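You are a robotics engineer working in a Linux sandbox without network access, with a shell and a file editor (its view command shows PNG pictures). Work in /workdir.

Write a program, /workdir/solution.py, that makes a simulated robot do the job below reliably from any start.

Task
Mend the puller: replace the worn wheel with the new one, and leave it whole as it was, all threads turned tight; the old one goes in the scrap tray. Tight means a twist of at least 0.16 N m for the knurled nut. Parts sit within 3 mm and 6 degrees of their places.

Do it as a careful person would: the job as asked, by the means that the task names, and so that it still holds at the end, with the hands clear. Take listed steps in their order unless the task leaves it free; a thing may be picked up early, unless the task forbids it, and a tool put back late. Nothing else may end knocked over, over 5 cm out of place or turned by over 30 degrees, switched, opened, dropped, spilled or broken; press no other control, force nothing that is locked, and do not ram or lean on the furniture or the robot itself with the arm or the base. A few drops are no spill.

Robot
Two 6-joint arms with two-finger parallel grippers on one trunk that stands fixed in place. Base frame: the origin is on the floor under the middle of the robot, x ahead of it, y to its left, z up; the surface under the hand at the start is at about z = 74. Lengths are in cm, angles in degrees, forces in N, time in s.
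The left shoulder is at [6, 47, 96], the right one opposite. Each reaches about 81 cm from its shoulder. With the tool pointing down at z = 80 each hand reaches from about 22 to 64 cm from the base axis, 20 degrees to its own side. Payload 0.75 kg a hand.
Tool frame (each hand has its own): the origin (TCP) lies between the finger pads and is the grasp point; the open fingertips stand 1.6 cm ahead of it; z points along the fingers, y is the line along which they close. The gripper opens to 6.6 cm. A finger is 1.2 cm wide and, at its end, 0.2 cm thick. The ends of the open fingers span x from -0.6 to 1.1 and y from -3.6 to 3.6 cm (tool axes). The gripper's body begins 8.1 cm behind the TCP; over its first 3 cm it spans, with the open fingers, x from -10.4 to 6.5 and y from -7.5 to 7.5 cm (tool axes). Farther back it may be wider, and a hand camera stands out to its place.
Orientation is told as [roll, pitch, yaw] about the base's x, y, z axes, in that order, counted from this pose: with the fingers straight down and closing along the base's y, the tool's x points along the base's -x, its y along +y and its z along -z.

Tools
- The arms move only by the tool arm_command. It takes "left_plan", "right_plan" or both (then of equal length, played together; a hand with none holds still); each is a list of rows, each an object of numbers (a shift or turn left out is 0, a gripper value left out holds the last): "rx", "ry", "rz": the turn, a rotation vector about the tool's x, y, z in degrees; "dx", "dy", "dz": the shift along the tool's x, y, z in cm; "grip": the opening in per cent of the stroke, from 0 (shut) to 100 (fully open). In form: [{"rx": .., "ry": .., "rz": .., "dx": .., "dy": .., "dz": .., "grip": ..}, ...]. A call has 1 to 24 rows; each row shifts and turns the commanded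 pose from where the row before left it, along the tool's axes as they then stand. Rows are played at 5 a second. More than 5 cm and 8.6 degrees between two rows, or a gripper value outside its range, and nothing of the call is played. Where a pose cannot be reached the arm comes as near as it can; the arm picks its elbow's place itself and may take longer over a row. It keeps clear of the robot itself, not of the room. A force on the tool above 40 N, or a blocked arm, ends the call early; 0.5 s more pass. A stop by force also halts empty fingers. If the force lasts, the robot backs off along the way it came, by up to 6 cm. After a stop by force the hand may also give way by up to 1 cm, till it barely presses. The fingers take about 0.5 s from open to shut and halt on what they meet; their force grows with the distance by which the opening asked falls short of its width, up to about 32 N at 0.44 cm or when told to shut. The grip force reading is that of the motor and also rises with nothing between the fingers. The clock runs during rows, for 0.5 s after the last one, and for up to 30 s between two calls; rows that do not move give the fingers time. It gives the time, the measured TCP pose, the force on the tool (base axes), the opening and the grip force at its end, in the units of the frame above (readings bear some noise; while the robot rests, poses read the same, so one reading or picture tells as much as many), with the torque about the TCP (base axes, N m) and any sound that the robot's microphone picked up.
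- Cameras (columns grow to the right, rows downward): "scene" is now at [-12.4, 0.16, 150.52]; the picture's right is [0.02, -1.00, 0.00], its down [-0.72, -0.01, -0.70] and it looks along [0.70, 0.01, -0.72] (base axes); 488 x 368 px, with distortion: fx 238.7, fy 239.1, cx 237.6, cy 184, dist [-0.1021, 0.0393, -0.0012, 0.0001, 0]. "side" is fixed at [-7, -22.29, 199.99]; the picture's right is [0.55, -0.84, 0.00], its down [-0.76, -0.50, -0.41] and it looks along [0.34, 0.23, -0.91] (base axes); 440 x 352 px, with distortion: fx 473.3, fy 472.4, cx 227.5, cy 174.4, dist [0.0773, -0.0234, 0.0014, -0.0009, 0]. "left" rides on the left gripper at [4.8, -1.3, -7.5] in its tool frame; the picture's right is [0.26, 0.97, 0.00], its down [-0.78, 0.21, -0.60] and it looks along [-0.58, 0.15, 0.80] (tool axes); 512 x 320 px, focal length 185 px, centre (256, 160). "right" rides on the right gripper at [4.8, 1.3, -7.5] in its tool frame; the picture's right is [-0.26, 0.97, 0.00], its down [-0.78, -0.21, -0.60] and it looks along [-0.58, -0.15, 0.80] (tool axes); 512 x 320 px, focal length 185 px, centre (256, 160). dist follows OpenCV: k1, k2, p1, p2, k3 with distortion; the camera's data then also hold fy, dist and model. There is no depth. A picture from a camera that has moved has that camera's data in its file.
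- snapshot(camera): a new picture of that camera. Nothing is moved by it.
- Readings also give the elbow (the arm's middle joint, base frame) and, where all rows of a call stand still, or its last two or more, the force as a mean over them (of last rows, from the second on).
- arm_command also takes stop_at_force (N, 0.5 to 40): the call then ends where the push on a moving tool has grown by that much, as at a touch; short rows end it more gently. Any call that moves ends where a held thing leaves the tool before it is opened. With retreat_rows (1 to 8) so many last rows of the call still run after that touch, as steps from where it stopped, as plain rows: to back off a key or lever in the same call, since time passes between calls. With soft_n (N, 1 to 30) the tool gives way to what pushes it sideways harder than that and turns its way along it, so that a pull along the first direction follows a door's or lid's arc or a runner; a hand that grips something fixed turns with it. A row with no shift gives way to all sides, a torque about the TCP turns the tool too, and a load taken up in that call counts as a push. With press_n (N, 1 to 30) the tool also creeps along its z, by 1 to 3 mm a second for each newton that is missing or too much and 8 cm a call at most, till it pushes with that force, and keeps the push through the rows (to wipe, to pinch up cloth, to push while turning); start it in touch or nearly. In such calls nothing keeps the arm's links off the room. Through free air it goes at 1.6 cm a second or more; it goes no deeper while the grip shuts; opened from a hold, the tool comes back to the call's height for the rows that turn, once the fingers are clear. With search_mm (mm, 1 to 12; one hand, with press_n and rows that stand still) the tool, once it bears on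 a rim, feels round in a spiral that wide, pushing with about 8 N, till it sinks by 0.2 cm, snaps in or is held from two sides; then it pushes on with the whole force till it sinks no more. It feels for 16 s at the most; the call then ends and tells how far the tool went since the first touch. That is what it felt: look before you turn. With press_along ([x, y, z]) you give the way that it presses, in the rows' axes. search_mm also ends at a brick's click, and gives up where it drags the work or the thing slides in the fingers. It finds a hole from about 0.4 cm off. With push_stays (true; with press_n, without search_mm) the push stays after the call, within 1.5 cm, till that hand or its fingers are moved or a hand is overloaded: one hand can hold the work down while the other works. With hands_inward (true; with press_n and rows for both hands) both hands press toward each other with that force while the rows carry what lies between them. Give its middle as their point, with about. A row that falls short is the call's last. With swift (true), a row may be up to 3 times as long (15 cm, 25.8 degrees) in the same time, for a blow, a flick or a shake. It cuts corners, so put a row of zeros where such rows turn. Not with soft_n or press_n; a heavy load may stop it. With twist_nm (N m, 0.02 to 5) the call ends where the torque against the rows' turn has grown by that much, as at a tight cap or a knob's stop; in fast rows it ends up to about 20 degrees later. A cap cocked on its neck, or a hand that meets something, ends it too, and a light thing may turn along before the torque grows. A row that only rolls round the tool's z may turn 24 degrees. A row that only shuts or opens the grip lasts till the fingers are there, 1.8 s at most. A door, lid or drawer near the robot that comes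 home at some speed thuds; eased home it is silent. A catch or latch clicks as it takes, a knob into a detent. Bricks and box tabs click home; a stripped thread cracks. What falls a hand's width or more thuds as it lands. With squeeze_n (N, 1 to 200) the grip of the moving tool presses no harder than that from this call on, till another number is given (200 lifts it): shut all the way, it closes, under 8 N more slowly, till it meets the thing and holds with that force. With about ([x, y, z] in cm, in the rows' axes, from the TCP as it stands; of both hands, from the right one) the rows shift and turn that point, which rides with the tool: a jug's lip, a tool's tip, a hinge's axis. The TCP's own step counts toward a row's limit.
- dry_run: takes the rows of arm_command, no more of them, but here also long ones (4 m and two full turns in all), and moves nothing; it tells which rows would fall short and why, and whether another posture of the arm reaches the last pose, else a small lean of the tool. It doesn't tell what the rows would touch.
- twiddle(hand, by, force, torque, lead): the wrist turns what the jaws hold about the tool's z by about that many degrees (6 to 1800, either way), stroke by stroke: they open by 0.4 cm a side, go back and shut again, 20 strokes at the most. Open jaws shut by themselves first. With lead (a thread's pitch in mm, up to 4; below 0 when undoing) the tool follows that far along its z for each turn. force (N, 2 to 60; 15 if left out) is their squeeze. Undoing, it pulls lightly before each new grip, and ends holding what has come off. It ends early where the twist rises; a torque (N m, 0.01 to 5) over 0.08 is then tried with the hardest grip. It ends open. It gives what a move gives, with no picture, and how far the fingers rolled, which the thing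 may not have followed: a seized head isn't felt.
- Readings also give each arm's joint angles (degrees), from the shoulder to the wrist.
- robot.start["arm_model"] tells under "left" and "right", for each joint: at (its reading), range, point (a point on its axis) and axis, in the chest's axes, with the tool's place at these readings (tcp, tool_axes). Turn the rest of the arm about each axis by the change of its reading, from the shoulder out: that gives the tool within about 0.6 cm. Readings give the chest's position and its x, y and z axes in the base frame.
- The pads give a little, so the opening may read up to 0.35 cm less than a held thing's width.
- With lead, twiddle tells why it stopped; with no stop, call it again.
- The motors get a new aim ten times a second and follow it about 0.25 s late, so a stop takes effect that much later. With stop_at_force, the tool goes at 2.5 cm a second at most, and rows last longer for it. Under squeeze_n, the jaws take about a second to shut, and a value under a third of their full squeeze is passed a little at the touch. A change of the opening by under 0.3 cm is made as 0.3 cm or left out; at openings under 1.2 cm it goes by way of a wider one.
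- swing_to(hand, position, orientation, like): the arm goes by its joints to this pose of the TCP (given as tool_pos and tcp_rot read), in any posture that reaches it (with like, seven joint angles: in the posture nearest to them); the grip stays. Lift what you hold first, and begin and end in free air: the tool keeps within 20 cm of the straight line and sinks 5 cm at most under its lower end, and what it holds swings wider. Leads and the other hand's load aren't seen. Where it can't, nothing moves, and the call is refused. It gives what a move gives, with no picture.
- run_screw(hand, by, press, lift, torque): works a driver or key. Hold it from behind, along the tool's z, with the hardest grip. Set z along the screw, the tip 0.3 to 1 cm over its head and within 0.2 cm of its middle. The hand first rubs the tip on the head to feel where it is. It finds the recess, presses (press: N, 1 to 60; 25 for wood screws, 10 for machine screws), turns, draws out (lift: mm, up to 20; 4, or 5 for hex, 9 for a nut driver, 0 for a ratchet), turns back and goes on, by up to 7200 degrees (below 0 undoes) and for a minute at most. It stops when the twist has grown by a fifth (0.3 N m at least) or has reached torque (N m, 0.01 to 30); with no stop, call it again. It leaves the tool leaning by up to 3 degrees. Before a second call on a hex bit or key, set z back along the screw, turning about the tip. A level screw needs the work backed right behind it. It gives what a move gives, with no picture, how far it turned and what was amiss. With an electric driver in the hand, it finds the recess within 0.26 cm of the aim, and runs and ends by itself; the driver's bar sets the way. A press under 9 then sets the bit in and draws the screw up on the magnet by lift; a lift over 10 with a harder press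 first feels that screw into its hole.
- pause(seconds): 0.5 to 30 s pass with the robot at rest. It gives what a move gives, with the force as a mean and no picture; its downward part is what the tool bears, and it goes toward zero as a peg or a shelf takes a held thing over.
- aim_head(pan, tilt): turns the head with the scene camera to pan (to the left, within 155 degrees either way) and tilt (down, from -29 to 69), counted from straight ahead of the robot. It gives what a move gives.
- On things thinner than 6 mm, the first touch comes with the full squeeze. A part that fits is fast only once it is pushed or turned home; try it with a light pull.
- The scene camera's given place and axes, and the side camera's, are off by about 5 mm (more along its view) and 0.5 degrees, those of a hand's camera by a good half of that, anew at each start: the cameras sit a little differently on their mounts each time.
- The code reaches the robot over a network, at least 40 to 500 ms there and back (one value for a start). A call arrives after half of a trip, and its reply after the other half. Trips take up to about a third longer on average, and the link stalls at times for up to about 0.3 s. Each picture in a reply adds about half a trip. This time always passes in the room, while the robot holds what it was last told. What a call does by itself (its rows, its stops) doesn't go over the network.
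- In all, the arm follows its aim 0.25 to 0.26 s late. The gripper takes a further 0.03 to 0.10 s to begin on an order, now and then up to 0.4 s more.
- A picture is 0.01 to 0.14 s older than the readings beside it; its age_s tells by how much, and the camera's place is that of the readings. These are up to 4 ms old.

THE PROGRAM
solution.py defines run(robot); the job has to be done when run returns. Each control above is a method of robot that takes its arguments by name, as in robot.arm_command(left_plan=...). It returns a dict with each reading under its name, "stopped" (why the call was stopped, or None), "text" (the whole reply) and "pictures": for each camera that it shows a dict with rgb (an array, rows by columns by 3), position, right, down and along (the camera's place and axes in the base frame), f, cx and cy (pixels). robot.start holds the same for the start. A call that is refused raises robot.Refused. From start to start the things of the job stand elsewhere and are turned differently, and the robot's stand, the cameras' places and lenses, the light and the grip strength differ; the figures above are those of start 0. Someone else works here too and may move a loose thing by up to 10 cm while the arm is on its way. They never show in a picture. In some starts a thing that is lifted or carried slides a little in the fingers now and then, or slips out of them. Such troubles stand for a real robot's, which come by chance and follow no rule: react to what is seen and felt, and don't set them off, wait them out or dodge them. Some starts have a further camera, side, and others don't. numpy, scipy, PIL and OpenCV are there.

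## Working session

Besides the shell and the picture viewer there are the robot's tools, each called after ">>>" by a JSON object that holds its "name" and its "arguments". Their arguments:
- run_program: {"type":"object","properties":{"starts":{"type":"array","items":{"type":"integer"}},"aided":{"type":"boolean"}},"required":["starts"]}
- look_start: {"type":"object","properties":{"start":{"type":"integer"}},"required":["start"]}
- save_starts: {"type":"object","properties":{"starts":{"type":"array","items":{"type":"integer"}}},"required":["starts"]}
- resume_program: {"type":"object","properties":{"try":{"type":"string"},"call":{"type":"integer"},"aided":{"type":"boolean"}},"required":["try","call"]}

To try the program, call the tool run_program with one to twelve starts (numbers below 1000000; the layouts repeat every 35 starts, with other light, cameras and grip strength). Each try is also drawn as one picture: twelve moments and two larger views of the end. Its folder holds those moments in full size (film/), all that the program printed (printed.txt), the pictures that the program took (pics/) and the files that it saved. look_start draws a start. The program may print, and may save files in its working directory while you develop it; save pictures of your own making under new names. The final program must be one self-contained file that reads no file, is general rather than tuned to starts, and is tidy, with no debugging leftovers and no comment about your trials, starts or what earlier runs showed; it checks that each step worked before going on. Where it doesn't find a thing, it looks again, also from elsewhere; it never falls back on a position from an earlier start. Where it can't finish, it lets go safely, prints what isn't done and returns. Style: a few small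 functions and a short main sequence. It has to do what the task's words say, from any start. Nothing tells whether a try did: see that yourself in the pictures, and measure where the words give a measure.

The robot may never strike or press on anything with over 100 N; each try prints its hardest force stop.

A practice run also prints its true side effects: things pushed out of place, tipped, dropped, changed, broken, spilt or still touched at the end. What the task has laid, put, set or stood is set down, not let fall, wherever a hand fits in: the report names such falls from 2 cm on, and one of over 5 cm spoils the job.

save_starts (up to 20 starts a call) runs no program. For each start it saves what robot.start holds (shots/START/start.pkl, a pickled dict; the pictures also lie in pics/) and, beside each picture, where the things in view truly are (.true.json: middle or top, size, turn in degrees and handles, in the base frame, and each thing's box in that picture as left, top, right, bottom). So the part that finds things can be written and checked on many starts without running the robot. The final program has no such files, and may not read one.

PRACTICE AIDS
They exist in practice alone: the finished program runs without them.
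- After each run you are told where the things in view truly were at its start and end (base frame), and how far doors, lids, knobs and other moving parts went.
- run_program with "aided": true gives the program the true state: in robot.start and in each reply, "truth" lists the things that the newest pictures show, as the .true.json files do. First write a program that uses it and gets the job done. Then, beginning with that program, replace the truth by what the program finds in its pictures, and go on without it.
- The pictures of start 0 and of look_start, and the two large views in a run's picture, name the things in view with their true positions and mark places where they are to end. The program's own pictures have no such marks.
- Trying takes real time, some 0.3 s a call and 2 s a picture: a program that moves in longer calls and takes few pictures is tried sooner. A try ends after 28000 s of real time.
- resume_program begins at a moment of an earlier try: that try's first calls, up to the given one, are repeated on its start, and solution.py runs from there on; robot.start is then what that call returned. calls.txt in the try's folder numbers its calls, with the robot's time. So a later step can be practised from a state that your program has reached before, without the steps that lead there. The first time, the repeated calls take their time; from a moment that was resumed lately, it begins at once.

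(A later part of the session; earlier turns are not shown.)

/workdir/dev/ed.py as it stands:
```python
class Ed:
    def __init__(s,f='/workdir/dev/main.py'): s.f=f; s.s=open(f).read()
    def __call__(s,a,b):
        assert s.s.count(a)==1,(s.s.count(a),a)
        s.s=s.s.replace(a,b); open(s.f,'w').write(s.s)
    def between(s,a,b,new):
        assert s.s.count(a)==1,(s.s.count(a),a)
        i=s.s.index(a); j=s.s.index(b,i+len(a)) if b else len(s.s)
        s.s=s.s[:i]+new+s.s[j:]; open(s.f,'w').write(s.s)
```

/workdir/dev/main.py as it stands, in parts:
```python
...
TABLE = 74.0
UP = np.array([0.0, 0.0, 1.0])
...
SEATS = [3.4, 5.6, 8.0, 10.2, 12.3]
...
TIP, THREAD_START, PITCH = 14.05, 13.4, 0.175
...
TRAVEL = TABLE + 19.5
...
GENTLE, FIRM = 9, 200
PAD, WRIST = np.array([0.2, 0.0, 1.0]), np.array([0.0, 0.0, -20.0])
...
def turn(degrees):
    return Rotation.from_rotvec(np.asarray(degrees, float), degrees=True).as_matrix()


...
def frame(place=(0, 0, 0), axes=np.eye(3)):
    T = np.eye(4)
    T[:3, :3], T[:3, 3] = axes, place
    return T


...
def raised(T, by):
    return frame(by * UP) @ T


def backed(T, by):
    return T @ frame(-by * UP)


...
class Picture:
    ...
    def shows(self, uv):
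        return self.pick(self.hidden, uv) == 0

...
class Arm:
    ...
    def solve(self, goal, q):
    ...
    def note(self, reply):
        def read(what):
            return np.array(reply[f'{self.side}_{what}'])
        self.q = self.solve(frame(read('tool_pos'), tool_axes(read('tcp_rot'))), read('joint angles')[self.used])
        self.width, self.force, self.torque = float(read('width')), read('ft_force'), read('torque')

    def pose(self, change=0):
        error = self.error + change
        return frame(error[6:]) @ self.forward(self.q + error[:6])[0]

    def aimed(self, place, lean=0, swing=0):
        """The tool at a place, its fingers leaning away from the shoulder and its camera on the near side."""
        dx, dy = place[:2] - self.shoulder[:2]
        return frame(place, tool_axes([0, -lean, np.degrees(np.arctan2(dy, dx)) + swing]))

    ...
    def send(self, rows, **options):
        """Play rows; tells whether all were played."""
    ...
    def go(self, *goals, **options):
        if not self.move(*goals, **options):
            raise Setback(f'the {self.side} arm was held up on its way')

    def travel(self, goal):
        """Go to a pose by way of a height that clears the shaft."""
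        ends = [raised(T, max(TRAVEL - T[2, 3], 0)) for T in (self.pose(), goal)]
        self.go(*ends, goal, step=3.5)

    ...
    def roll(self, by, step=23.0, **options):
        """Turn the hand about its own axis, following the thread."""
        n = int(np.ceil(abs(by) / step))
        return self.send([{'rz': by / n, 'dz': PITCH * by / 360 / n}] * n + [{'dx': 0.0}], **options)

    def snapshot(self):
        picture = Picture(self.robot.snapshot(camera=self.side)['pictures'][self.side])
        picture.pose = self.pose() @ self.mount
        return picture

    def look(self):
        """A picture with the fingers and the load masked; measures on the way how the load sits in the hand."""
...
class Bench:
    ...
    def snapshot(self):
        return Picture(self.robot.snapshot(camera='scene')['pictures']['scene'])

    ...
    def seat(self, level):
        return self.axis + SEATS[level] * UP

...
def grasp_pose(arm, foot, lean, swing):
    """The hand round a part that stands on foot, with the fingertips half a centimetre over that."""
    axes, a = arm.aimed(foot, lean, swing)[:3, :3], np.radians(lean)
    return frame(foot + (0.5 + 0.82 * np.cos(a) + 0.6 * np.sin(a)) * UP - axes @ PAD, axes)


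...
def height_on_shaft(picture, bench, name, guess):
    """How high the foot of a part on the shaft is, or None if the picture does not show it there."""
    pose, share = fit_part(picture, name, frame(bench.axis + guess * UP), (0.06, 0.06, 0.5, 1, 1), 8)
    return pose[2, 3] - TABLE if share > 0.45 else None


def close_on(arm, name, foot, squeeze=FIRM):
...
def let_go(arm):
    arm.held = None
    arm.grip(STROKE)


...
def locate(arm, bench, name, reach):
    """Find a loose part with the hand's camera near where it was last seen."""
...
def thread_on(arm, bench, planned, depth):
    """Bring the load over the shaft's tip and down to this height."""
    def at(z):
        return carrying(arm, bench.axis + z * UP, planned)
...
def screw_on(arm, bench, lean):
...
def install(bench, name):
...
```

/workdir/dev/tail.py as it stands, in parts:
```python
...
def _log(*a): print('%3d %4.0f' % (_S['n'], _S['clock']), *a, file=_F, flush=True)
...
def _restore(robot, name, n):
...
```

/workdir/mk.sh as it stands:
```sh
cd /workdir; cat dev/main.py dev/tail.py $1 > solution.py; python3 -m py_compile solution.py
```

```bash
cd /workdir && cat > dev/x1.py <<'EOF'

def _run(robot):
    bench = _restore(robot, '016_start0', 239)
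    arm = bench.working
    arm.travel(arm.aimed(bench.loose['nut'] + 13*UP) @ frame((3,0,-9)))
    _log(locate(arm, bench, 'nut', 13), bench.loose['nut'])
    install(bench, 'nut')
EOF
sh mk.sh dev/x1.py
```

```text
(no output)
```

>>> {"name": "resume_program", "arguments": {"try": "016_start0", "call": 240, "aided": true}}

```text
start 0: the program ran to its end; ended at 431 s after 11 calls; force stops 0; side effects: puller nut is still touched; picture: runs/017_start0/film.png
truly, at the start (base frame, cm): wheel middle [35.4, 16.2, 75.1], turned 81.0 degrees; wheel middle [38.5, 0.5, 83.1], turned -90.0 degrees; toothed pulley middle [38.5, 0.5, 85.2], turned -90.0 degrees; knurled nut middle [38.5, 0.5, 87.3], turned -90.0 degrees; worn wheel middle [38.5, 0.5, 78.5], turned -90.0 degrees; scrap tray top [39.5, -14.7, 74.4], turned -90.0 degrees; binding thread cone middle [28.5, -29.2, 82.4], turned -40.0 degrees; scrap tray middle [39.5, -14.7, 75.5], turned -90.0 degrees; binding thread cone middle [41.0, -29.2, 82.4], turned 10.0 degrees; binding thread cone middle [53.5, -29.2, 82.4], turned -90.0 degrees; square post middle [50.0, -39.7, 86.6], turned -90.0 degrees; puller leaflet middle [64.8, 1.5, 87.3], turned -92.0 degrees; square post middle [56.0, -39.7, 86.6], turned -90.0 degrees
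truly, at the end (base frame, cm): wheel middle [38.5, 0.5, 78.5], turned 161.0 degrees; spacer sleeve middle [38.5, 0.5, 80.8], turned -87.0 degrees; wheel middle [38.5, 0.5, 83.1], turned -105.0 degrees; toothed pulley middle [38.5, 0.5, 85.2], turned -89.0 degrees; knurled nut middle [34.5, -0.7, 93.7], turned 14.0 degrees; worn wheel middle [40.0, -14.7, 75.5], turned -159.0 degrees; scrap tray top [39.5, -14.7, 74.4], turned -90.0 degrees; scrap tray middle [39.5, -14.7, 75.5], turned -90.0 degrees; binding thread cone middle [28.5, -29.2, 82.4], turned -40.0 degrees; binding thread cone middle [41.0, -29.2, 82.4], turned 10.0 degrees; puller leaflet middle [64.8, 1.5, 87.3], turned -92.0 degrees; square post middle [50.0, -39.7, 86.6], turned -90.0 degrees; binding thread cone middle [53.5, -29.2, 82.4], turned -90.0 degrees; square post middle [56.0, -39.7, 86.6], turned -90.0 degrees; thread guide bar middle [27.0, -58.2, 75.8], turned -90.0 degrees; bar rest middle [27.0, -58.2, 74.7], turned -90.0 degrees
truly, parts that move: door lever turns from 0 (shut) to 40 (open) degrees: -0 at the start, -0 to -0 on the way, -0 at the end
<run_path>.Setback: the left arm was held up on its way
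```

```bash
cd /workdir && cut -c1-170 runs/017*/log.txt | grep -v "grip" 
```

```text
240  412    l move [-11.8   11.92  22.04] miss [-0.05 -0.1  -0.19] 0.6 F [ 4.1 -6.7 -0.3] w 6.59
241  412    TRUE wheel [0.  0.  3.4] tilt 0 yaw 161.0; spacer sleeve [0.  0.  5.6] tilt 0 yaw -87.0; wheel [0. 0. 8.] tilt 0 yaw -105.0; toothed pulley [ 0.    0.   10.15
241  412    match 0.98 [30.03  2.26 74.  ]
241  412    fit_part nut -> ([30.17  2.27 74.02],0.80)
241  412 True [30.17  2.27 74.02]
241  412    plan nut -> (15.49,left,0,-90,[39.24  0.69 86.3 ],[39.36  0.52 88.62])
241  412 == call_up left 
241  412 == pick_up left  nut 0 -90
242  417    l move [-9.25  1.49 13.34] miss [ 0.1  -0.03  0.3 ] 0.6 F [ 1.1 -0.4  2.5] w 6.59
243  417    match 0.98 [30.03  2.4  74.  ]
243  417    fit_part nut -> ([30.09  2.43 74.03],0.77)
244  419    l move [-9.33  1.65  6.35] miss [ 0.04 -0.03  0.03] 0.5 F [ 0.1 -1.4  2.5] w 6.59
245  419    match 0.98 [30.19  2.43 74.  ]
245  419    fit_part nut -> ([30.13  2.44 73.98],0.71)
246  421    l move [-9.29  1.65  3.8 ] miss [-0.19  0.02 -0.14] 0.3 F [-1.2  3.1  0.5] w 6.59
247  423    l move [-9.29  1.65  2.3 ] miss [ 0.03  0.23 -0.1 ] 0.6 F [-1.7  5.1  2. ] w 6.59
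249  426    l move [-9.14  1.76  5.2 ] miss [-0.07  0.14 -0.56] 0.8 F [-0.6  0.4 -5.3] w 3.65
249  426 == screw_on left  0
250  431    !! ['left hand out of reach, approached as far as the arm can: row 20 (row 20: joint 6 at its end (1 is at the shoulder); short by 0.6 cm and 6.0 degrees)']
250  431    l move [-0.49 -2.95 20.76] miss [-3.46  1.7   0.13] 47.8 F [-5.7  9.6 -3.7] w 3.65
250  431 Traceback (most recent call last):
  File "solution.py", line 999, in run
    try: _run(_Robot(robot))
         ~~~~^^^^^^^^^^^^^^^
  File "solution.py", line 1009, in _run
    install(bench, 'nut')
    ~~~~~~~^^^^^^^^^^^^^^
  File "solution.py", line 900, in install
    screw_on(how.arm, bench, how.lean)
    ~~~~~~~~^^^^^^^^^^^^^^^^^^^^^^^^^^
  File "solution.py", line 931, in g
    r = f(*a, **k)
  File "solution.py", line 853, in screw_on
    thread_on(arm, bench, grasp, THREAD_START - 0.35)
    ~~~~~~~~~^^^^^^^^^^^^^^^^^^^^^^^^^^^^^^^^^^^^^^^^
  File "solution.py", line 827, in thread_on
    arm.travel(at(TIP + 3.5) @ frame((3, 0, -1)))
    ~~~~~~~~~~^^^^^^^^^^^^^^^^^^^^^^^^^^^^^^^^^^^
  File "solution.py", line 475, in travel
    self.go(*ends, goal, step=3.5)
    ~~~~~~~^^^^^^^^^^^^^^^^^^^^^^^
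  File "solution.py", line 470, in go
    raise Setback(f'the {self.side} arm was held up on its way')
<run_path>.Setback: the left arm was held up on its way
```

```bash
cd /workdir && cut -c1-170 runs/016_start0/log.txt | awk '$1>=48 && $1<=76' | grep -v match
```

```text
 48   97    grip 100 6.59 0.1
 49  100    roll 270 [-0.03, 0.02, 0.02] [-1.7, 2.3, 0.2] j6 -137.4
 50  101    l move [ 0.12 -0.16 16.41] miss [ 0.19  0.09 -0.06] 0.6 F [-7.  10.7 -2.2] w 6.59
 51  103    l move [ 0.12 -0.16 15.41] miss [ 0.04  0.   -0.45] 0.4 F [  7.5 -10.9   0.9] w 6.59
 52  105    grip 0 3.65 32.1
 53  108    roll -270 [-0.1, 0.01, -0.08] [-2.9, 3.8, -9.9] j6 131.7
 54  110    l move [-0.19 -0.28 16.09] miss [ 0.06  0.16 -0.43] 0.6 F [ -5.7   9.5 -18.1] w 3.63
 55  110    TRUE knurled nut [ 0.   0.  13.3] tilt 0 yaw 3.0
 55  110    held est [-0.12  0.03 13.97] load [-0.14  0.    1.69]
 55  110    fit_part nut -> ([39.18  0.6  87.16],0.86)
 55  110    height_on_shaft nut -> 13.16
 56  112    grip 100 6.59 0.1
 57  115    roll 270 [-0.09, -0.13, 0.0] [2.9, -3.8, -2.3] j6 -137.9
 58  116    l move [ 0.12 -0.16 16.54] miss [-0.01  0.11 -0.12] 0.4 F [-1.9  0.8 -3.3] w 6.59
 59  118    l move [ 0.12 -0.16 15.54] miss [ 0.01  0.06 -0.06] 0.2 F [ 6.5 -9.8  0.3] w 6.59
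 60  120    grip 0 3.63 31.8
 61  123    roll -270 [0.01, 0.14, -0.03] [-0.1, -1.3, -1.8] j6 131.7
 62  124    l move [-0.14 -0.27 17.02] miss [ 0.23  0.19 -0.46] 0.3 F [-1.8  2.3 -3.6] w 3.63
 63  124    TRUE knurled nut [ 0.2  0.2 14.3] tilt 0 yaw -88.0
 63  124    held est [ 0.11  0.07 14.3 ] load [-0.15  0.    2.26]
 63  124    fit_part nut -> ([39.36  0.7  88.33],0.67)
 63  124    height_on_shaft nut -> 14.33
 64  126    l move [-0.14 -0.27 19.32] miss [0.27 0.12 0.55] 0.4 F [-7.9 11.3 -4.6] w 3.63
 65  129    roll 135 [-0.04, -0.06, 0.04] [-5.1, 8.6, -3.8] j6 -3.0
 65  129 == lay_down left  [28.74  9.69 74.  ] [28.71  9.49 76.32]
 66  132    l move [-10.48   9.15   6.76] miss [ 0.17 -0.05  0.39] 1.1 F [ 0.8 -0.9  0.8] w 3.63
 67  132    TRUE spacer sleeve [0.  0.  5.6] tilt 0 yaw -90.0; knurled nut [-10.5   9.2   4.8] tilt 1 yaw 93.0
 67  132    held est [-10.31   8.92   4.9 ] load [-0.15  0.    2.26]
 67  132    fit_part nut -> ([28.92  9.46 78.72],0.76)
 68  134    l move [-10.46   9.31   3.64] miss [ 0.11  0.05 -0.06] 0.2 F [-1.  -1.5  0.6] w 3.63
 69  136    l move [-10.46   9.31   2.19] miss [0.09 0.06 0.11] 0.4 F [-1.7  2.6  8.1] w 3.63
 70  137    grip 100 6.59 0.0
 71  139    l move [-10.48   9.38   9.18] miss [-0.09  0.14 -0.35] 0.2 F [ 0.5  0.3 -3.8] w 6.59
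 72  139    TRUE knurled nut [-10.5   9.4   0. ] tilt 0 yaw 94.0
 72  139    fit_part nut -> ([28.85  9.75 73.88],0.79)
 72  139    plan pulley -> (2.96,left,10,0,[45.24 12.69 74.  ],[45.26 12.67 76.43])
 72  139 == call_up left 
 72  139 == take_off left  pulley 10 0
 73  144    l move [-0.49  0.68 17.5 ] miss [ 0.11 -0.02  0.34] 0.5 F [-0.7  0.7  1.1] w 6.59
 74  144    fit9 share 0.86 [ 0.05  0.34 -0.56  0.03  0.71  0.63  0.16  0.13 -0.08]
 75  146    l move [-0.24  0.33 15.09] miss [-0.03  0.01  0.06] 0.3 F [ 0.5 -1.7  2.6] w 6.59
 76  146    fit9 share 0.86 [ 0.06 -0.06 -0.06  0.05  0.13  0.    0.08  0.04 -0.03]
```

```bash
cd /workdir && cat > /tmp/e.py <<'EOF'
import sys; sys.path.insert(0,'/workdir/dev')
from ed import Ed
e=Ed()
e("PAD, WRIST = np.array([0.2, 0.0, 1.0])","PAD, WRIST = np.array([0.0, 0.0, 1.0])")
e("GENTLE, FIRM = 9, 200","GENTLE, FIRM = 9, 200\nSWEEP = 310")
e("/ max(picture.shows(uv).sum(), 0.5 * len(uv))","/ max(picture.shows(uv).sum(), min(0.5 * len(uv), 70))")
e('''        ends = [raised(T, max(TRAVEL - T[2, 3], 0)) for T in (self.pose(), goal)]
        self.go(*ends, goal, step=3.5)
''','''        ends = [raised(T, max(TRAVEL - T[2, 3], 0)) for T in (self.pose(), goal)]
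        if abs(self.solve(goal, self.q)[5]) > 170:
            ends.insert(1, rolled(ends[0], self.q[5]))
        self.go(*ends, goal, step=3.5)
''')
e('''def way(A, B):''','''def rolled(T, by):
    return T @ frame(axes=turn(by * UP))


def way(A, B):''')
e('''    arm.travel(at(TIP + 3.5) @ frame((3, 0, -1)))
''','''    arm.travel(backed(at(5.5), 12 / -planned[2, 2]) @ frame((2.5, 0, 0)))
''')
e.between('def screw_on(','def nut_plan','''def screw_on(arm, bench, lean):
    grasp = grasp_pose(arm, bench.seat(4), lean, 0)
    thread_on(arm, bench, grasp, THREAD_START - 0.35)
    print('first', height_on_shaft(arm.snapshot(), bench, 'nut', THREAD_START))
    height, by = THREAD_START, SWEEP / 2
    for _ in range(16):
        if not arm.roll(by, twist_nm=0.22):
            print('twist', arm.torque)
            for _ in range(6):
                arm.roll(5)
                arm.snapshot()
            break
        height, by = max(height - PITCH * by / 360, SEATS[-1]), SWEEP
        let_go(arm)
        arm.roll(-SWEEP)
        arm.go(raised(rolled(grasp, -SWEEP / 2), height - SEATS[-1] + 1))
        print('nut', height, height_on_shaft(arm.look(), bench, 'nut', height))
        arm.go(raised(rolled(grasp, -SWEEP / 2), height - SEATS[-1]), step=0.5)
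        close_on(arm, 'nut', bench.axis + height * UP)
    let_go(arm)
    arm.go(backed(arm.pose(), 4))
    arm.look()


''')
EOF
python3 /tmp/e.py; sh mk.sh dev/x1.py
```

```text
(no output)
```

>>> {"name": "resume_program", "arguments": {"try": "016_start0", "call": 240, "aided": true}}

```text
start 0: the program ran to its end; ended at 454 s after 27 calls; force stops 0; side effects: puller nut on the floor; picture: runs/018_start0/film.png
truly, at the start (base frame, cm): wheel middle [35.4, 16.2, 75.1], turned 81.0 degrees; wheel middle [38.5, 0.5, 83.1], turned -90.0 degrees; toothed pulley middle [38.5, 0.5, 85.2], turned -90.0 degrees; knurled nut middle [38.5, 0.5, 87.3], turned -90.0 degrees; worn wheel middle [38.5, 0.5, 78.5], turned -90.0 degrees; scrap tray top [39.5, -14.7, 74.4], turned -90.0 degrees; binding thread cone middle [28.5, -29.2, 82.4], turned -40.0 degrees; scrap tray middle [39.5, -14.7, 75.5], turned -90.0 degrees; binding thread cone middle [41.0, -29.2, 82.4], turned 10.0 degrees; binding thread cone middle [53.5, -29.2, 82.4], turned -90.0 degrees; square post middle [50.0, -39.7, 86.6], turned -90.0 degrees; puller leaflet middle [64.8, 1.5, 87.3], turned -92.0 degrees; square post middle [56.0, -39.7, 86.6], turned -90.0 degrees
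truly, at the end (base frame, cm): wheel middle [38.5, 0.5, 78.5], turned 161.0 degrees; spacer sleeve middle [38.5, 0.5, 80.8], turned -87.0 degrees; wheel middle [38.5, 0.5, 83.1], turned -105.0 degrees; toothed pulley middle [38.5, 0.5, 85.2], turned -89.0 degrees; knurled nut middle [21.5, 18.2, 1.0], turned 109.0 degrees; worn wheel middle [40.0, -14.7, 75.5], turned -159.0 degrees; scrap tray top [39.5, -14.7, 74.4], turned -90.0 degrees; scrap tray middle [39.5, -14.7, 75.5], turned -90.0 degrees; puller leaflet middle [64.8, 1.5, 87.3], turned -92.0 degrees; binding thread cone middle [28.5, -29.2, 82.4], turned -40.0 degrees; binding thread cone middle [41.0, -29.2, 82.4], turned 10.0 degrees; binding thread cone middle [53.5, -29.2, 82.4], turned -90.0 degrees; square post middle [50.0, -39.7, 86.6], turned -90.0 degrees; square post middle [56.0, -39.7, 86.6], turned -90.0 degrees; thread guide bar middle [27.0, -58.2, 75.8], turned -90.0 degrees; bar rest middle [27.0, -58.2, 74.7], turned -90.0 degrees
first 13.646263471065993
nut 13.324652777777779 None
<run_path>.Setback: the fingers did not close on the nut
```

```bash
cd /workdir && cut -c1-150 runs/018*/log.txt | grep -v "grip\|match" | awk '$1>=249 || $1+0==0'
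```

```text
249  426    l move [-9.03  1.61  5.27] miss [-0.17  0.23 -0.76] 0.8 F [ 1.6 -2.  -5.6] w 3.65
249  426 == screw_on left  0
250  432    l move [-1.44  2.06 19.78] miss [-0.24  0.11  0.56] 0.3 F [-5.2  7.7 -2.6] w 3.65
251  432    TRUE knurled nut [-1.7  2.1 18. ] tilt 1 yaw -170.0
251  432    held est [-1.69  2.16 18.06] load [0.   0.   2.28]
251  432    fit_part nut -> ([37.67  2.71 91.8 ],0.73)
251  432    fit9 share 0.84 [-0.03 -0.01  0.05 -0.   -0.08  0.02  0.02 -0.04  0.05]
252  434    l move [-0.11  0.17 19.09] miss [ 0.11 -0.08  0.01] 0.3 F [-8.2 10.7 -4. ] w 3.65
253  434    TRUE knurled nut [ 0.   0.  16.9] tilt 1 yaw -169.0
253  434    held est [ 0.11 -0.09 16.56] load [-0.17  0.01  2.54]
253  434    fit_part nut -> ([39.39  0.56 90.49],0.74)
253  434    fit9 share 0.87 [ 0.03 -0.05  0.19 -0.06 -0.08  0.02  0.06 -0.06  0.02]
254  436    l move [-0.15  0.21 17.96] miss [ 0.07  0.   -0.43] 0.6 F [  7.7 -11.    0. ] w 3.65
255  437    l move [-0.15  0.21 17.06] miss [ 0.05  0.03 -0.38] 0.5 F [  8.8 -11.8  -0.7] w 3.65
257  440    l move [-0.15  0.21 15.66] miss [ 0.12 -0.05  0.45] 0.7 F [  8.6 -11.1   0.8] w 3.65
258  440    TRUE knurled nut [-0.1  0.1 13.9] tilt 2 yaw -170.0
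258  440    held est [ 0.13 -0.08 13.5 ] load [-0.22  0.03  2.62]
258  440    fit_part nut -> ([39.24  0.73 87.65],0.76)
258  440    height_on_shaft nut -> 13.65
259  443    roll 155 [-0.23, -0.11, 0.02] [1.4, -0.5, -3.1] j6 -157.5
260  444    !! ['heard: thud']
261  448    !! ['heard: thud, thud, thud']
261  448    roll -310 [0.07, -0.01, -0.01] [4.2, -6.9, -0.8] j6 152.0
262  449    l move [ 0.    0.   16.64] miss [ 0.22 -0.05  0.4 ] 0.7 F [-6.7 10.1 -1.4] w 6.59
263  449    TRUE knurled nut [-17.   17.7 -74. ] tilt 0 yaw 109.0
263  449    fit_part nut -> ([39.26  0.72 87.34],0.13)
263  449    height_on_shaft nut -> None
264  451    l move [ 0.    0.   15.64] miss [ 0.04  0.08 -0.07] 0.2 F [ 0.4 -0.7  1.8] w 6.59
266  454 Traceback (most recent call last):
  File "solution.py", line 1008, in run
    try: _run(_Robot(robot))
         ~~~~^^^^^^^^^^^^^^^
  File "solution.py", line 1018, in _run
    install(bench, 'nut')
    ~~~~~~~^^^^^^^^^^^^^^
  File "solution.py", line 909, in install
    screw_on(how.arm, bench, how.lean)
    ~~~~~~~~^^^^^^^^^^^^^^^^^^^^^^^^^^
  File "solution.py", line 940, in g
    r = f(*a, **k)
  File "solution.py", line 876, in screw_on
    close_on(arm, 'nut', bench.axis + height * UP)
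    ~~~~~~~~^^^^^^^^^^^^^^^^^^^^^^^^^^^^^^^^^^^^^^
  File "solution.py", line 737, in close_on
    raise Setback(f'the fingers did not close on the {name}')
<run_path>.Setback: the fingers did not close on the nut
```

```bash
cd /workdir && wc -l runs/018*/calls.txt && sed -n '254,258p' runs/018*/calls.txt | cut -c1-150; cat > dev/x1.py <<'EOF'

def _run(robot):
    bench = _restore(robot, '018_start0', 255)
    arm = bench.working
    def show(tag):
        p = arm.snapshot(); _log(tag, 'z', arm.pose()[:3,3]-bench.axis, 'F', arm.force, 'T', arm.torque, 'w', arm.width, height_on_shaft(p, bench, 'nut', arm.pose()[2,3]-TABLE-2.25))
    show('start')
    arm.send([{'dx':0.0}]*8, press_n=4, press_along=[0,0,-1]); show('pull free')
    arm.send([{'dx':0.0}]*16, press_n=6); show('press')
    arm.send([{'dx':0.0}]*8, press_n=6); show('press')
    arm.roll(155, press_n=5); show('roll')
    arm.send([{'dx':0.0}]*8, press_n=4, press_along=[0,0,-1]); show('pull')
    arm.send([{'dx':0.0}]*8, press_n=4, press_along=[0,0,-1]); show('pull')
    let_go(arm); show('open')
    arm.roll(-155); show('back')
    for k in range(3):
        r = robot.twiddle(hand='left', by=1800, force=30, torque=0.25, lead=1.75); arm.note(r); _log(r['text'][:400]); show('twiddle')
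EOF
sh mk.sh dev/x1.py
```

```text
267 runs/018_start0/calls.txt
254 434.0 s snapshot
255 435.6 s arm_command
256 437.1 s arm_command
257 438.2 s arm_command
258 439.8 s arm_command
```

>>> {"name": "resume_program", "arguments": {"try": "018_start0", "call": 256, "aided": true}}

```text
start 0: the program ran to its end; ended at 579 s after 23 calls; force stops 0; side effects: puller pulley is still touched; picture: runs/019_start0/film.png
truly, at the start (base frame, cm): wheel middle [35.4, 16.2, 75.1], turned 81.0 degrees; wheel middle [38.5, 0.5, 83.1], turned -90.0 degrees; toothed pulley middle [38.5, 0.5, 85.2], turned -90.0 degrees; knurled nut middle [38.5, 0.5, 87.3], turned -90.0 degrees; worn wheel middle [38.5, 0.5, 78.5], turned -90.0 degrees; scrap tray top [39.5, -14.7, 74.4], turned -90.0 degrees; binding thread cone middle [28.5, -29.2, 82.4], turned -40.0 degrees; scrap tray middle [39.5, -14.7, 75.5], turned -90.0 degrees; binding thread cone middle [41.0, -29.2, 82.4], turned 10.0 degrees; binding thread cone middle [53.5, -29.2, 82.4], turned -90.0 degrees; square post middle [50.0, -39.7, 86.6], turned -90.0 degrees; puller leaflet middle [64.8, 1.5, 87.3], turned -92.0 degrees; square post middle [56.0, -39.7, 86.6], turned -90.0 degrees
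truly, at the end (base frame, cm): wheel middle [38.5, 0.5, 78.5], turned 158.0 degrees; spacer sleeve middle [38.5, 0.5, 80.8], turned -89.0 degrees; wheel middle [38.5, 0.5, 83.1], turned -123.0 degrees; toothed pulley middle [38.5, 0.5, 85.3], turned 154.0 degrees; knurled nut middle [38.5, 0.5, 88.2], turned 80.0 degrees; worn wheel middle [40.0, -14.7, 75.5], turned -159.0 degrees; scrap tray top [39.5, -14.7, 74.4], turned -90.0 degrees; scrap tray middle [39.5, -14.7, 75.5], turned -90.0 degrees; puller leaflet middle [64.8, 1.5, 87.3], turned -92.0 degrees; binding thread cone middle [28.5, -29.2, 82.4], turned -40.0 degrees; binding thread cone middle [41.0, -29.2, 82.4], turned 10.0 degrees; binding thread cone middle [53.5, -29.2, 82.4], turned -90.0 degrees; square post middle [50.0, -39.7, 86.6], turned -90.0 degrees; square post middle [56.0, -39.7, 86.6], turned -90.0 degrees; thread guide bar middle [27.0, -58.2, 75.8], turned -90.0 degrees; bar rest middle [27.0, -58.2, 74.7], turned -90.0 degrees
```

```bash
cd /workdir && cut -c1-420 runs/019*/log.txt | grep -v "grip\|match\|fit_part\|held est\|height_on" 
```

```text
256    0    TRUE wheel [0.  0.  3.4] tilt 0 yaw 161.0; spacer sleeve [0.  0.  5.6] tilt 0 yaw -87.0; wheel [0. 0. 8.] tilt 0 yaw -105.0; toothed pulley [ 0.    0.   10.15] tilt 0 yaw -89.0; knurled nut [-0.2  0.2 14.5] tilt 1 yaw -170.0; worn wheel [  1.5 -15.2   0.4] tilt 0 yaw -159.0; scrap tray [  1.  -15.2   0. ] tilt 0 yaw -90.0
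256    0 start z [-0.1   0.24 16.69] F [  8.8 -11.8  -0.7] T [0.19 0.02 0.01] w 3.65 14.040074197666925
258  440    TRUE knurled nut [-0.3  0.4 16.4] tilt 1 yaw -170.0
258  440 pull free z [-0.22  0.4  18.66] F [ 1.4 -1.7 -4.4] T [-0.11 -0.14  0.01] w 3.65 15.826163620632883
260  444    TRUE knurled nut [ 0.   0.  13.4] tilt 0 yaw -172.0
260  444 press z [ 0.02  0.13 15.63] F [ 6.1 -6.8  7. ] T [0.25 0.07 0.03] w 3.63 13.247813820704351
262  447 press z [ 0.02  0.13 15.63] F [ 4.  -6.5  6.7] T [0.27 0.01 0.  ] w 3.63 13.258543008891522
263  450    roll 155 [0.2, 0.13, 0.01] [5.4, -6.3, 6.0] j6 -157.6
264  450    TRUE knurled nut [ 0.   0.  13.3] tilt 0 yaw 31.0
264  450 roll z [ 0.29 -0.12 15.5 ] F [ 5.4 -6.3  6. ] T [0.2  0.13 0.01] w 3.64 12.802905217946858
266  453 pull z [ 0.25 -0.1  15.53] F [ 5.2 -5.2 -6.7] T [ 0.13 -0.14  0.06] w 3.64 12.829156577785056
268  456 pull z [ 0.25 -0.1  15.53] F [ 5.5 -7.1 -6. ] T [ 0.11 -0.07  0.06] w 3.64 12.821732560776539
270  458 open z [-0.03  0.13 15.52] F [ 4.6 -7.   0.6] T [ 0.16  0.09 -0.01] w 6.59 12.945798284924862
271  460    roll -155 [-0.17, -0.03, -0.02] [-2.0, 2.1, -1.0] j6 -3.3
272  460 back z [-0.15  0.24 15.38] F [-2.   2.1 -1. ] T [-0.17 -0.03 -0.02] w 6.59 13.167979732287264
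273  501    !! ['stopped: the arm has no room for the strokes']
273  501 clock: 501.0
left_tool_pos: [38.48, 0.62, 87.99]
left_tcp_rot: [0.4, 1.3, 130.2]
left_ft_force: [-3.3, 5.8, -1.6]
left_torque: [-0.35, 0.06, 0.07]
left_width: 3.36
left_finger_force: 32.1
left_joint angles: [54.9, 48.3, 0.0, 48.5, 0.2, 81.9, -175.0]
left_elbow: [21.22, 25.41, 111.49]
right_tool_pos: [27.62, -34.17, 110.93]
right_tcp_rot: [2.3, -25.0, 31.1]
right_ft_force: [-0.7, 0.1, -0.8]
right_t
274  501    TRUE knurled nut [ 0.   0.  13.2] tilt 0 yaw 167.0
274  501 twiddle z [ 0.06  0.   13.71] F [-3.3  5.8 -1.6] T [-0.35  0.06  0.07] w 3.36 12.527767184339595
275  539    !! ['stopped: the arm has no room for the strokes']
275  539 clock: 538.7
left_tool_pos: [38.42, 0.66, 87.98]
left_tcp_rot: [0.1, 1.3, 132.1]
left_ft_force: [-4.9, 8.2, -6.6]
left_torque: [-0.21, -0.1, 0.06]
left_width: 3.36
left_finger_force: 31.9
left_joint angles: [55.0, 48.0, 0.0, 49.0, 0.0, 81.6, -172.9]
left_elbow: [21.11, 25.51, 111.6]
right_tool_pos: [27.62, -34.17, 110.93]
right_tcp_rot: [2.3, -25.0, 31.1]
right_ft_force: [0.0, 0.1, -1.1]
right_tor
276  539    TRUE knurled nut [ 0.   0.  13.2] tilt 0 yaw 166.0
276  539 twiddle z [ 0.    0.04 13.7 ] F [-4.9  8.2 -6.6] T [-0.21 -0.1   0.06] w 3.36 12.516482490610585
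277  579    !! ['stopped: the arm has no room for the strokes']
277  579 clock: 578.8
left_tool_pos: [38.51, 0.55, 86.6]
left_tcp_rot: [-0.1, 0.5, 140.4]
left_ft_force: [0.2, 0.4, -1.0]
left_torque: [-0.02, -0.01, -0.03]
left_width: 4.37
left_finger_force: 32.2
left_joint angles: [55.1, 50.0, 0.0, 48.0, -0.2, 81.5, -164.5]
left_elbow: [21.31, 25.01, 110.7]
right_tool_pos: [27.62, -34.17, 110.93]
right_tcp_rot: [2.3, -25.0, 31.1]
right_ft_force: [0.2, 0.3, -0.4]
right_t
278  579    TRUE toothed pulley [ 0.    0.   10.25] tilt 0 yaw 154.0; knurled nut [ 0.   0.  13.2] tilt 0 yaw 80.0
278  579 twiddle z [ 0.07 -0.05 12.31] F [ 0.2  0.4 -1. ] T [-0.02 -0.01 -0.03] w 4.37 None
```

```bash
cd /workdir && cat > /tmp/e.py <<'EOF'
import sys; sys.path.insert(0,'/workdir/dev')
from ed import Ed
e=Ed()
e('''    def snapshot(self):
        picture = Picture(self.robot.snapshot(camera=self.side)''','''    def push(self, force, rows):
        """Creep along the fingers, or back with a force below 0, up to that force; gives how far the hand rose."""
        before = self.pose()[2, 3]
        self.send([{'dx': 0.0}] * rows, press_n=abs(force), press_along=[0, 0, 1 if force > 0 else -1])
        self.slack = np.zeros(6)
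        return self.pose()[2, 3] - before

    def snapshot(self):
        picture = Picture(self.robot.snapshot(camera=self.side)''')
EOF
python3 /tmp/e.py; cat > dev/x1.py <<'EOF'

def _run(robot):
    bench = _restore(robot, '019_start0', 267)
    arm = bench.working
    grasp = grasp_pose(arm, bench.seat(4), 0, 0)
    height = 13.3
    for _ in range(10):
        let_go(arm)
        arm.roll(-SWEEP)
        arm.go(raised(rolled(grasp, -SWEEP / 2), height - SEATS[-1] + 1))
        arm.go(raised(rolled(grasp, -SWEEP / 2), height - SEATS[-1]), step=0.5)
        close_on(arm, 'nut', bench.axis + height * UP)
        ok = arm.roll(SWEEP, twist_nm=0.2)
        arm.snapshot()
        height = max(height - PITCH * SWEEP / 360, SEATS[-1])
        if not ok: break
    for _ in range(8):
        arm.roll(4); arm.snapshot()
    let_go(arm); arm.snapshot()
EOF
sh mk.sh dev/x1.py; sed -n '266,270p' runs/019*/calls.txt
```

```text
266 452.8 s arm_command
267 453.1 s snapshot
268 455.7 s arm_command
269 456.0 s snapshot
270 457.5 s arm_command
```

>>> {"name": "resume_program", "arguments": {"try": "019_start0", "call": 268, "aided": true}}

```text
start 0: the program ran to its end; ended at 565 s after 67 calls; force stops 0; side effects: none; picture: runs/020_start0/film.png
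truly, at the start (base frame, cm): wheel middle [35.4, 16.2, 75.1], turned 81.0 degrees; wheel middle [38.5, 0.5, 83.1], turned -90.0 degrees; toothed pulley middle [38.5, 0.5, 85.2], turned -90.0 degrees; knurled nut middle [38.5, 0.5, 87.3], turned -90.0 degrees; worn wheel middle [38.5, 0.5, 78.5], turned -90.0 degrees; scrap tray top [39.5, -14.7, 74.4], turned -90.0 degrees; binding thread cone middle [28.5, -29.2, 82.4], turned -40.0 degrees; scrap tray middle [39.5, -14.7, 75.5], turned -90.0 degrees; binding thread cone middle [41.0, -29.2, 82.4], turned 10.0 degrees; binding thread cone middle [53.5, -29.2, 82.4], turned -90.0 degrees; square post middle [50.0, -39.7, 86.6], turned -90.0 degrees; puller leaflet middle [64.8, 1.5, 87.3], turned -92.0 degrees; square post middle [56.0, -39.7, 86.6], turned -90.0 degrees
truly, at the end (base frame, cm): wheel middle [38.5, 0.5, 78.5], turned 161.0 degrees; spacer sleeve middle [38.5, 0.5, 80.8], turned -87.0 degrees; wheel middle [38.5, 0.5, 83.1], turned -105.0 degrees; toothed pulley middle [38.5, 0.5, 85.2], turned -89.0 degrees; knurled nut middle [38.5, 0.5, 87.3], turned -171.0 degrees; worn wheel middle [40.0, -14.7, 75.5], turned -159.0 degrees; scrap tray top [39.5, -14.7, 74.4], turned -90.0 degrees; scrap tray middle [39.5, -14.7, 75.5], turned -90.0 degrees; puller leaflet middle [64.8, 1.5, 87.3], turned -92.0 degrees; binding thread cone middle [28.5, -29.2, 82.4], turned -40.0 degrees; binding thread cone middle [41.0, -29.2, 82.4], turned 10.0 degrees; binding thread cone middle [53.5, -29.2, 82.4], turned -90.0 degrees; square post middle [50.0, -39.7, 86.6], turned -90.0 degrees; square post middle [56.0, -39.7, 86.6], turned -90.0 degrees; thread guide bar middle [27.0, -58.2, 75.8], turned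 -90.0 degrees; bar rest middle [27.0, -58.2, 74.7], turned -90.0 degrees
```

```bash
cd /workdir && cut -c1-220 runs/020*/log.txt | grep -v "grip\|match\|fit_part\|held est\|height_on\|roll -3\|move" 
```

```text
273  469    roll 310 [-0.31, 0.14, 0.03] [0.2, -0.7, 1.2] j6 -157.0
274  469    TRUE wheel [0.  0.  3.4] tilt 0 yaw 161.0; spacer sleeve [0.  0.  5.6] tilt 0 yaw -87.0; wheel [0. 0. 8.] tilt 0 yaw -105.0; toothed pulley [ 0.    0.   10.15] tilt 0 yaw -89.0; knurled nut [ 0.   0.  13.2] t
280  483    roll 310 [-0.29, -0.11, 0.04] [-5.2, 8.7, -0.2] j6 -157.0
281  483    TRUE knurled nut [ 0.  0. 13.] tilt 0 yaw 136.0
287  496    roll 310 [-0.26, 0.21, 0.05] [1.7, -1.8, 0.3] j6 -157.3
288  496    TRUE knurled nut [ 0.   0.  12.9] tilt 0 yaw -174.0
294  510    roll 310 [-0.04, 0.19, 0.04] [5.2, -4.9, 6.3] j6 -157.2
295  510    TRUE knurled nut [ 0.   0.  12.7] tilt 0 yaw -122.0
301  524    roll 310 [-0.21, 0.05, 0.02] [4.2, -3.4, -0.5] j6 -156.9
302  524    TRUE knurled nut [ 0.   0.  12.6] tilt 0 yaw -70.0
308  537    roll 310 [-0.2, 0.09, 0.09] [-1.3, 4.0, 2.2] j6 -156.9
309  537    TRUE knurled nut [ 0.   0.  12.4] tilt 0 yaw -16.0
315  550    !! ['stopped in row 9 (left hand): the torque grew by the amount asked; the commanded pose is now the measured one']
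315  550    roll 310 [0.08, -0.18, -0.14] [-1.4, 1.5, 4.0] j6 -0.4
316  550    TRUE knurled nut [ 0.   0.  12.4] tilt 0 yaw -153.0
317  551    roll 4 [0.03, -0.05, 0.2] [-3.8, 4.9, 1.1] j6 -1.6
318  551    TRUE knurled nut [ 0.   0.  12.4] tilt 0 yaw -155.0
319  553    roll 4 [0.06, -0.03, 0.27] [-3.5, 4.2, 0.6] j6 -5.5
320  553    TRUE knurled nut [ 0.   0.  12.4] tilt 0 yaw -158.0
321  554    roll 4 [-0.02, -0.09, 0.25] [-5.3, 7.3, 0.1] j6 -9.0
322  554    TRUE knurled nut [ 0.   0.  12.4] tilt 0 yaw -162.0
323  556    roll 4 [0.05, -0.1, 0.31] [-4.8, 5.0, 0.1] j6 -12.8
324  556    TRUE knurled nut [ 0.   0.  12.4] tilt 0 yaw -165.0
325  558    roll 4 [0.08, -0.09, 0.31] [-4.5, 5.5, 0.7] j6 -17.0
326  558    TRUE knurled nut [ 0.   0.  12.4] tilt 0 yaw -169.0
327  559    roll 4 [0.13, 0.3, 0.4] [2.0, -3.2, 4.7] j6 -20.4
328  559    TRUE knurled nut [ 0.   0.  12.3] tilt 0 yaw -171.0
329  561    roll 4 [-0.09, -0.14, 0.65] [-5.9, 7.1, 0.0] j6 -23.1
331  562    roll 4 [-0.06, -0.05, 0.69] [-2.2, 0.6, 6.2] j6 -26.7
```

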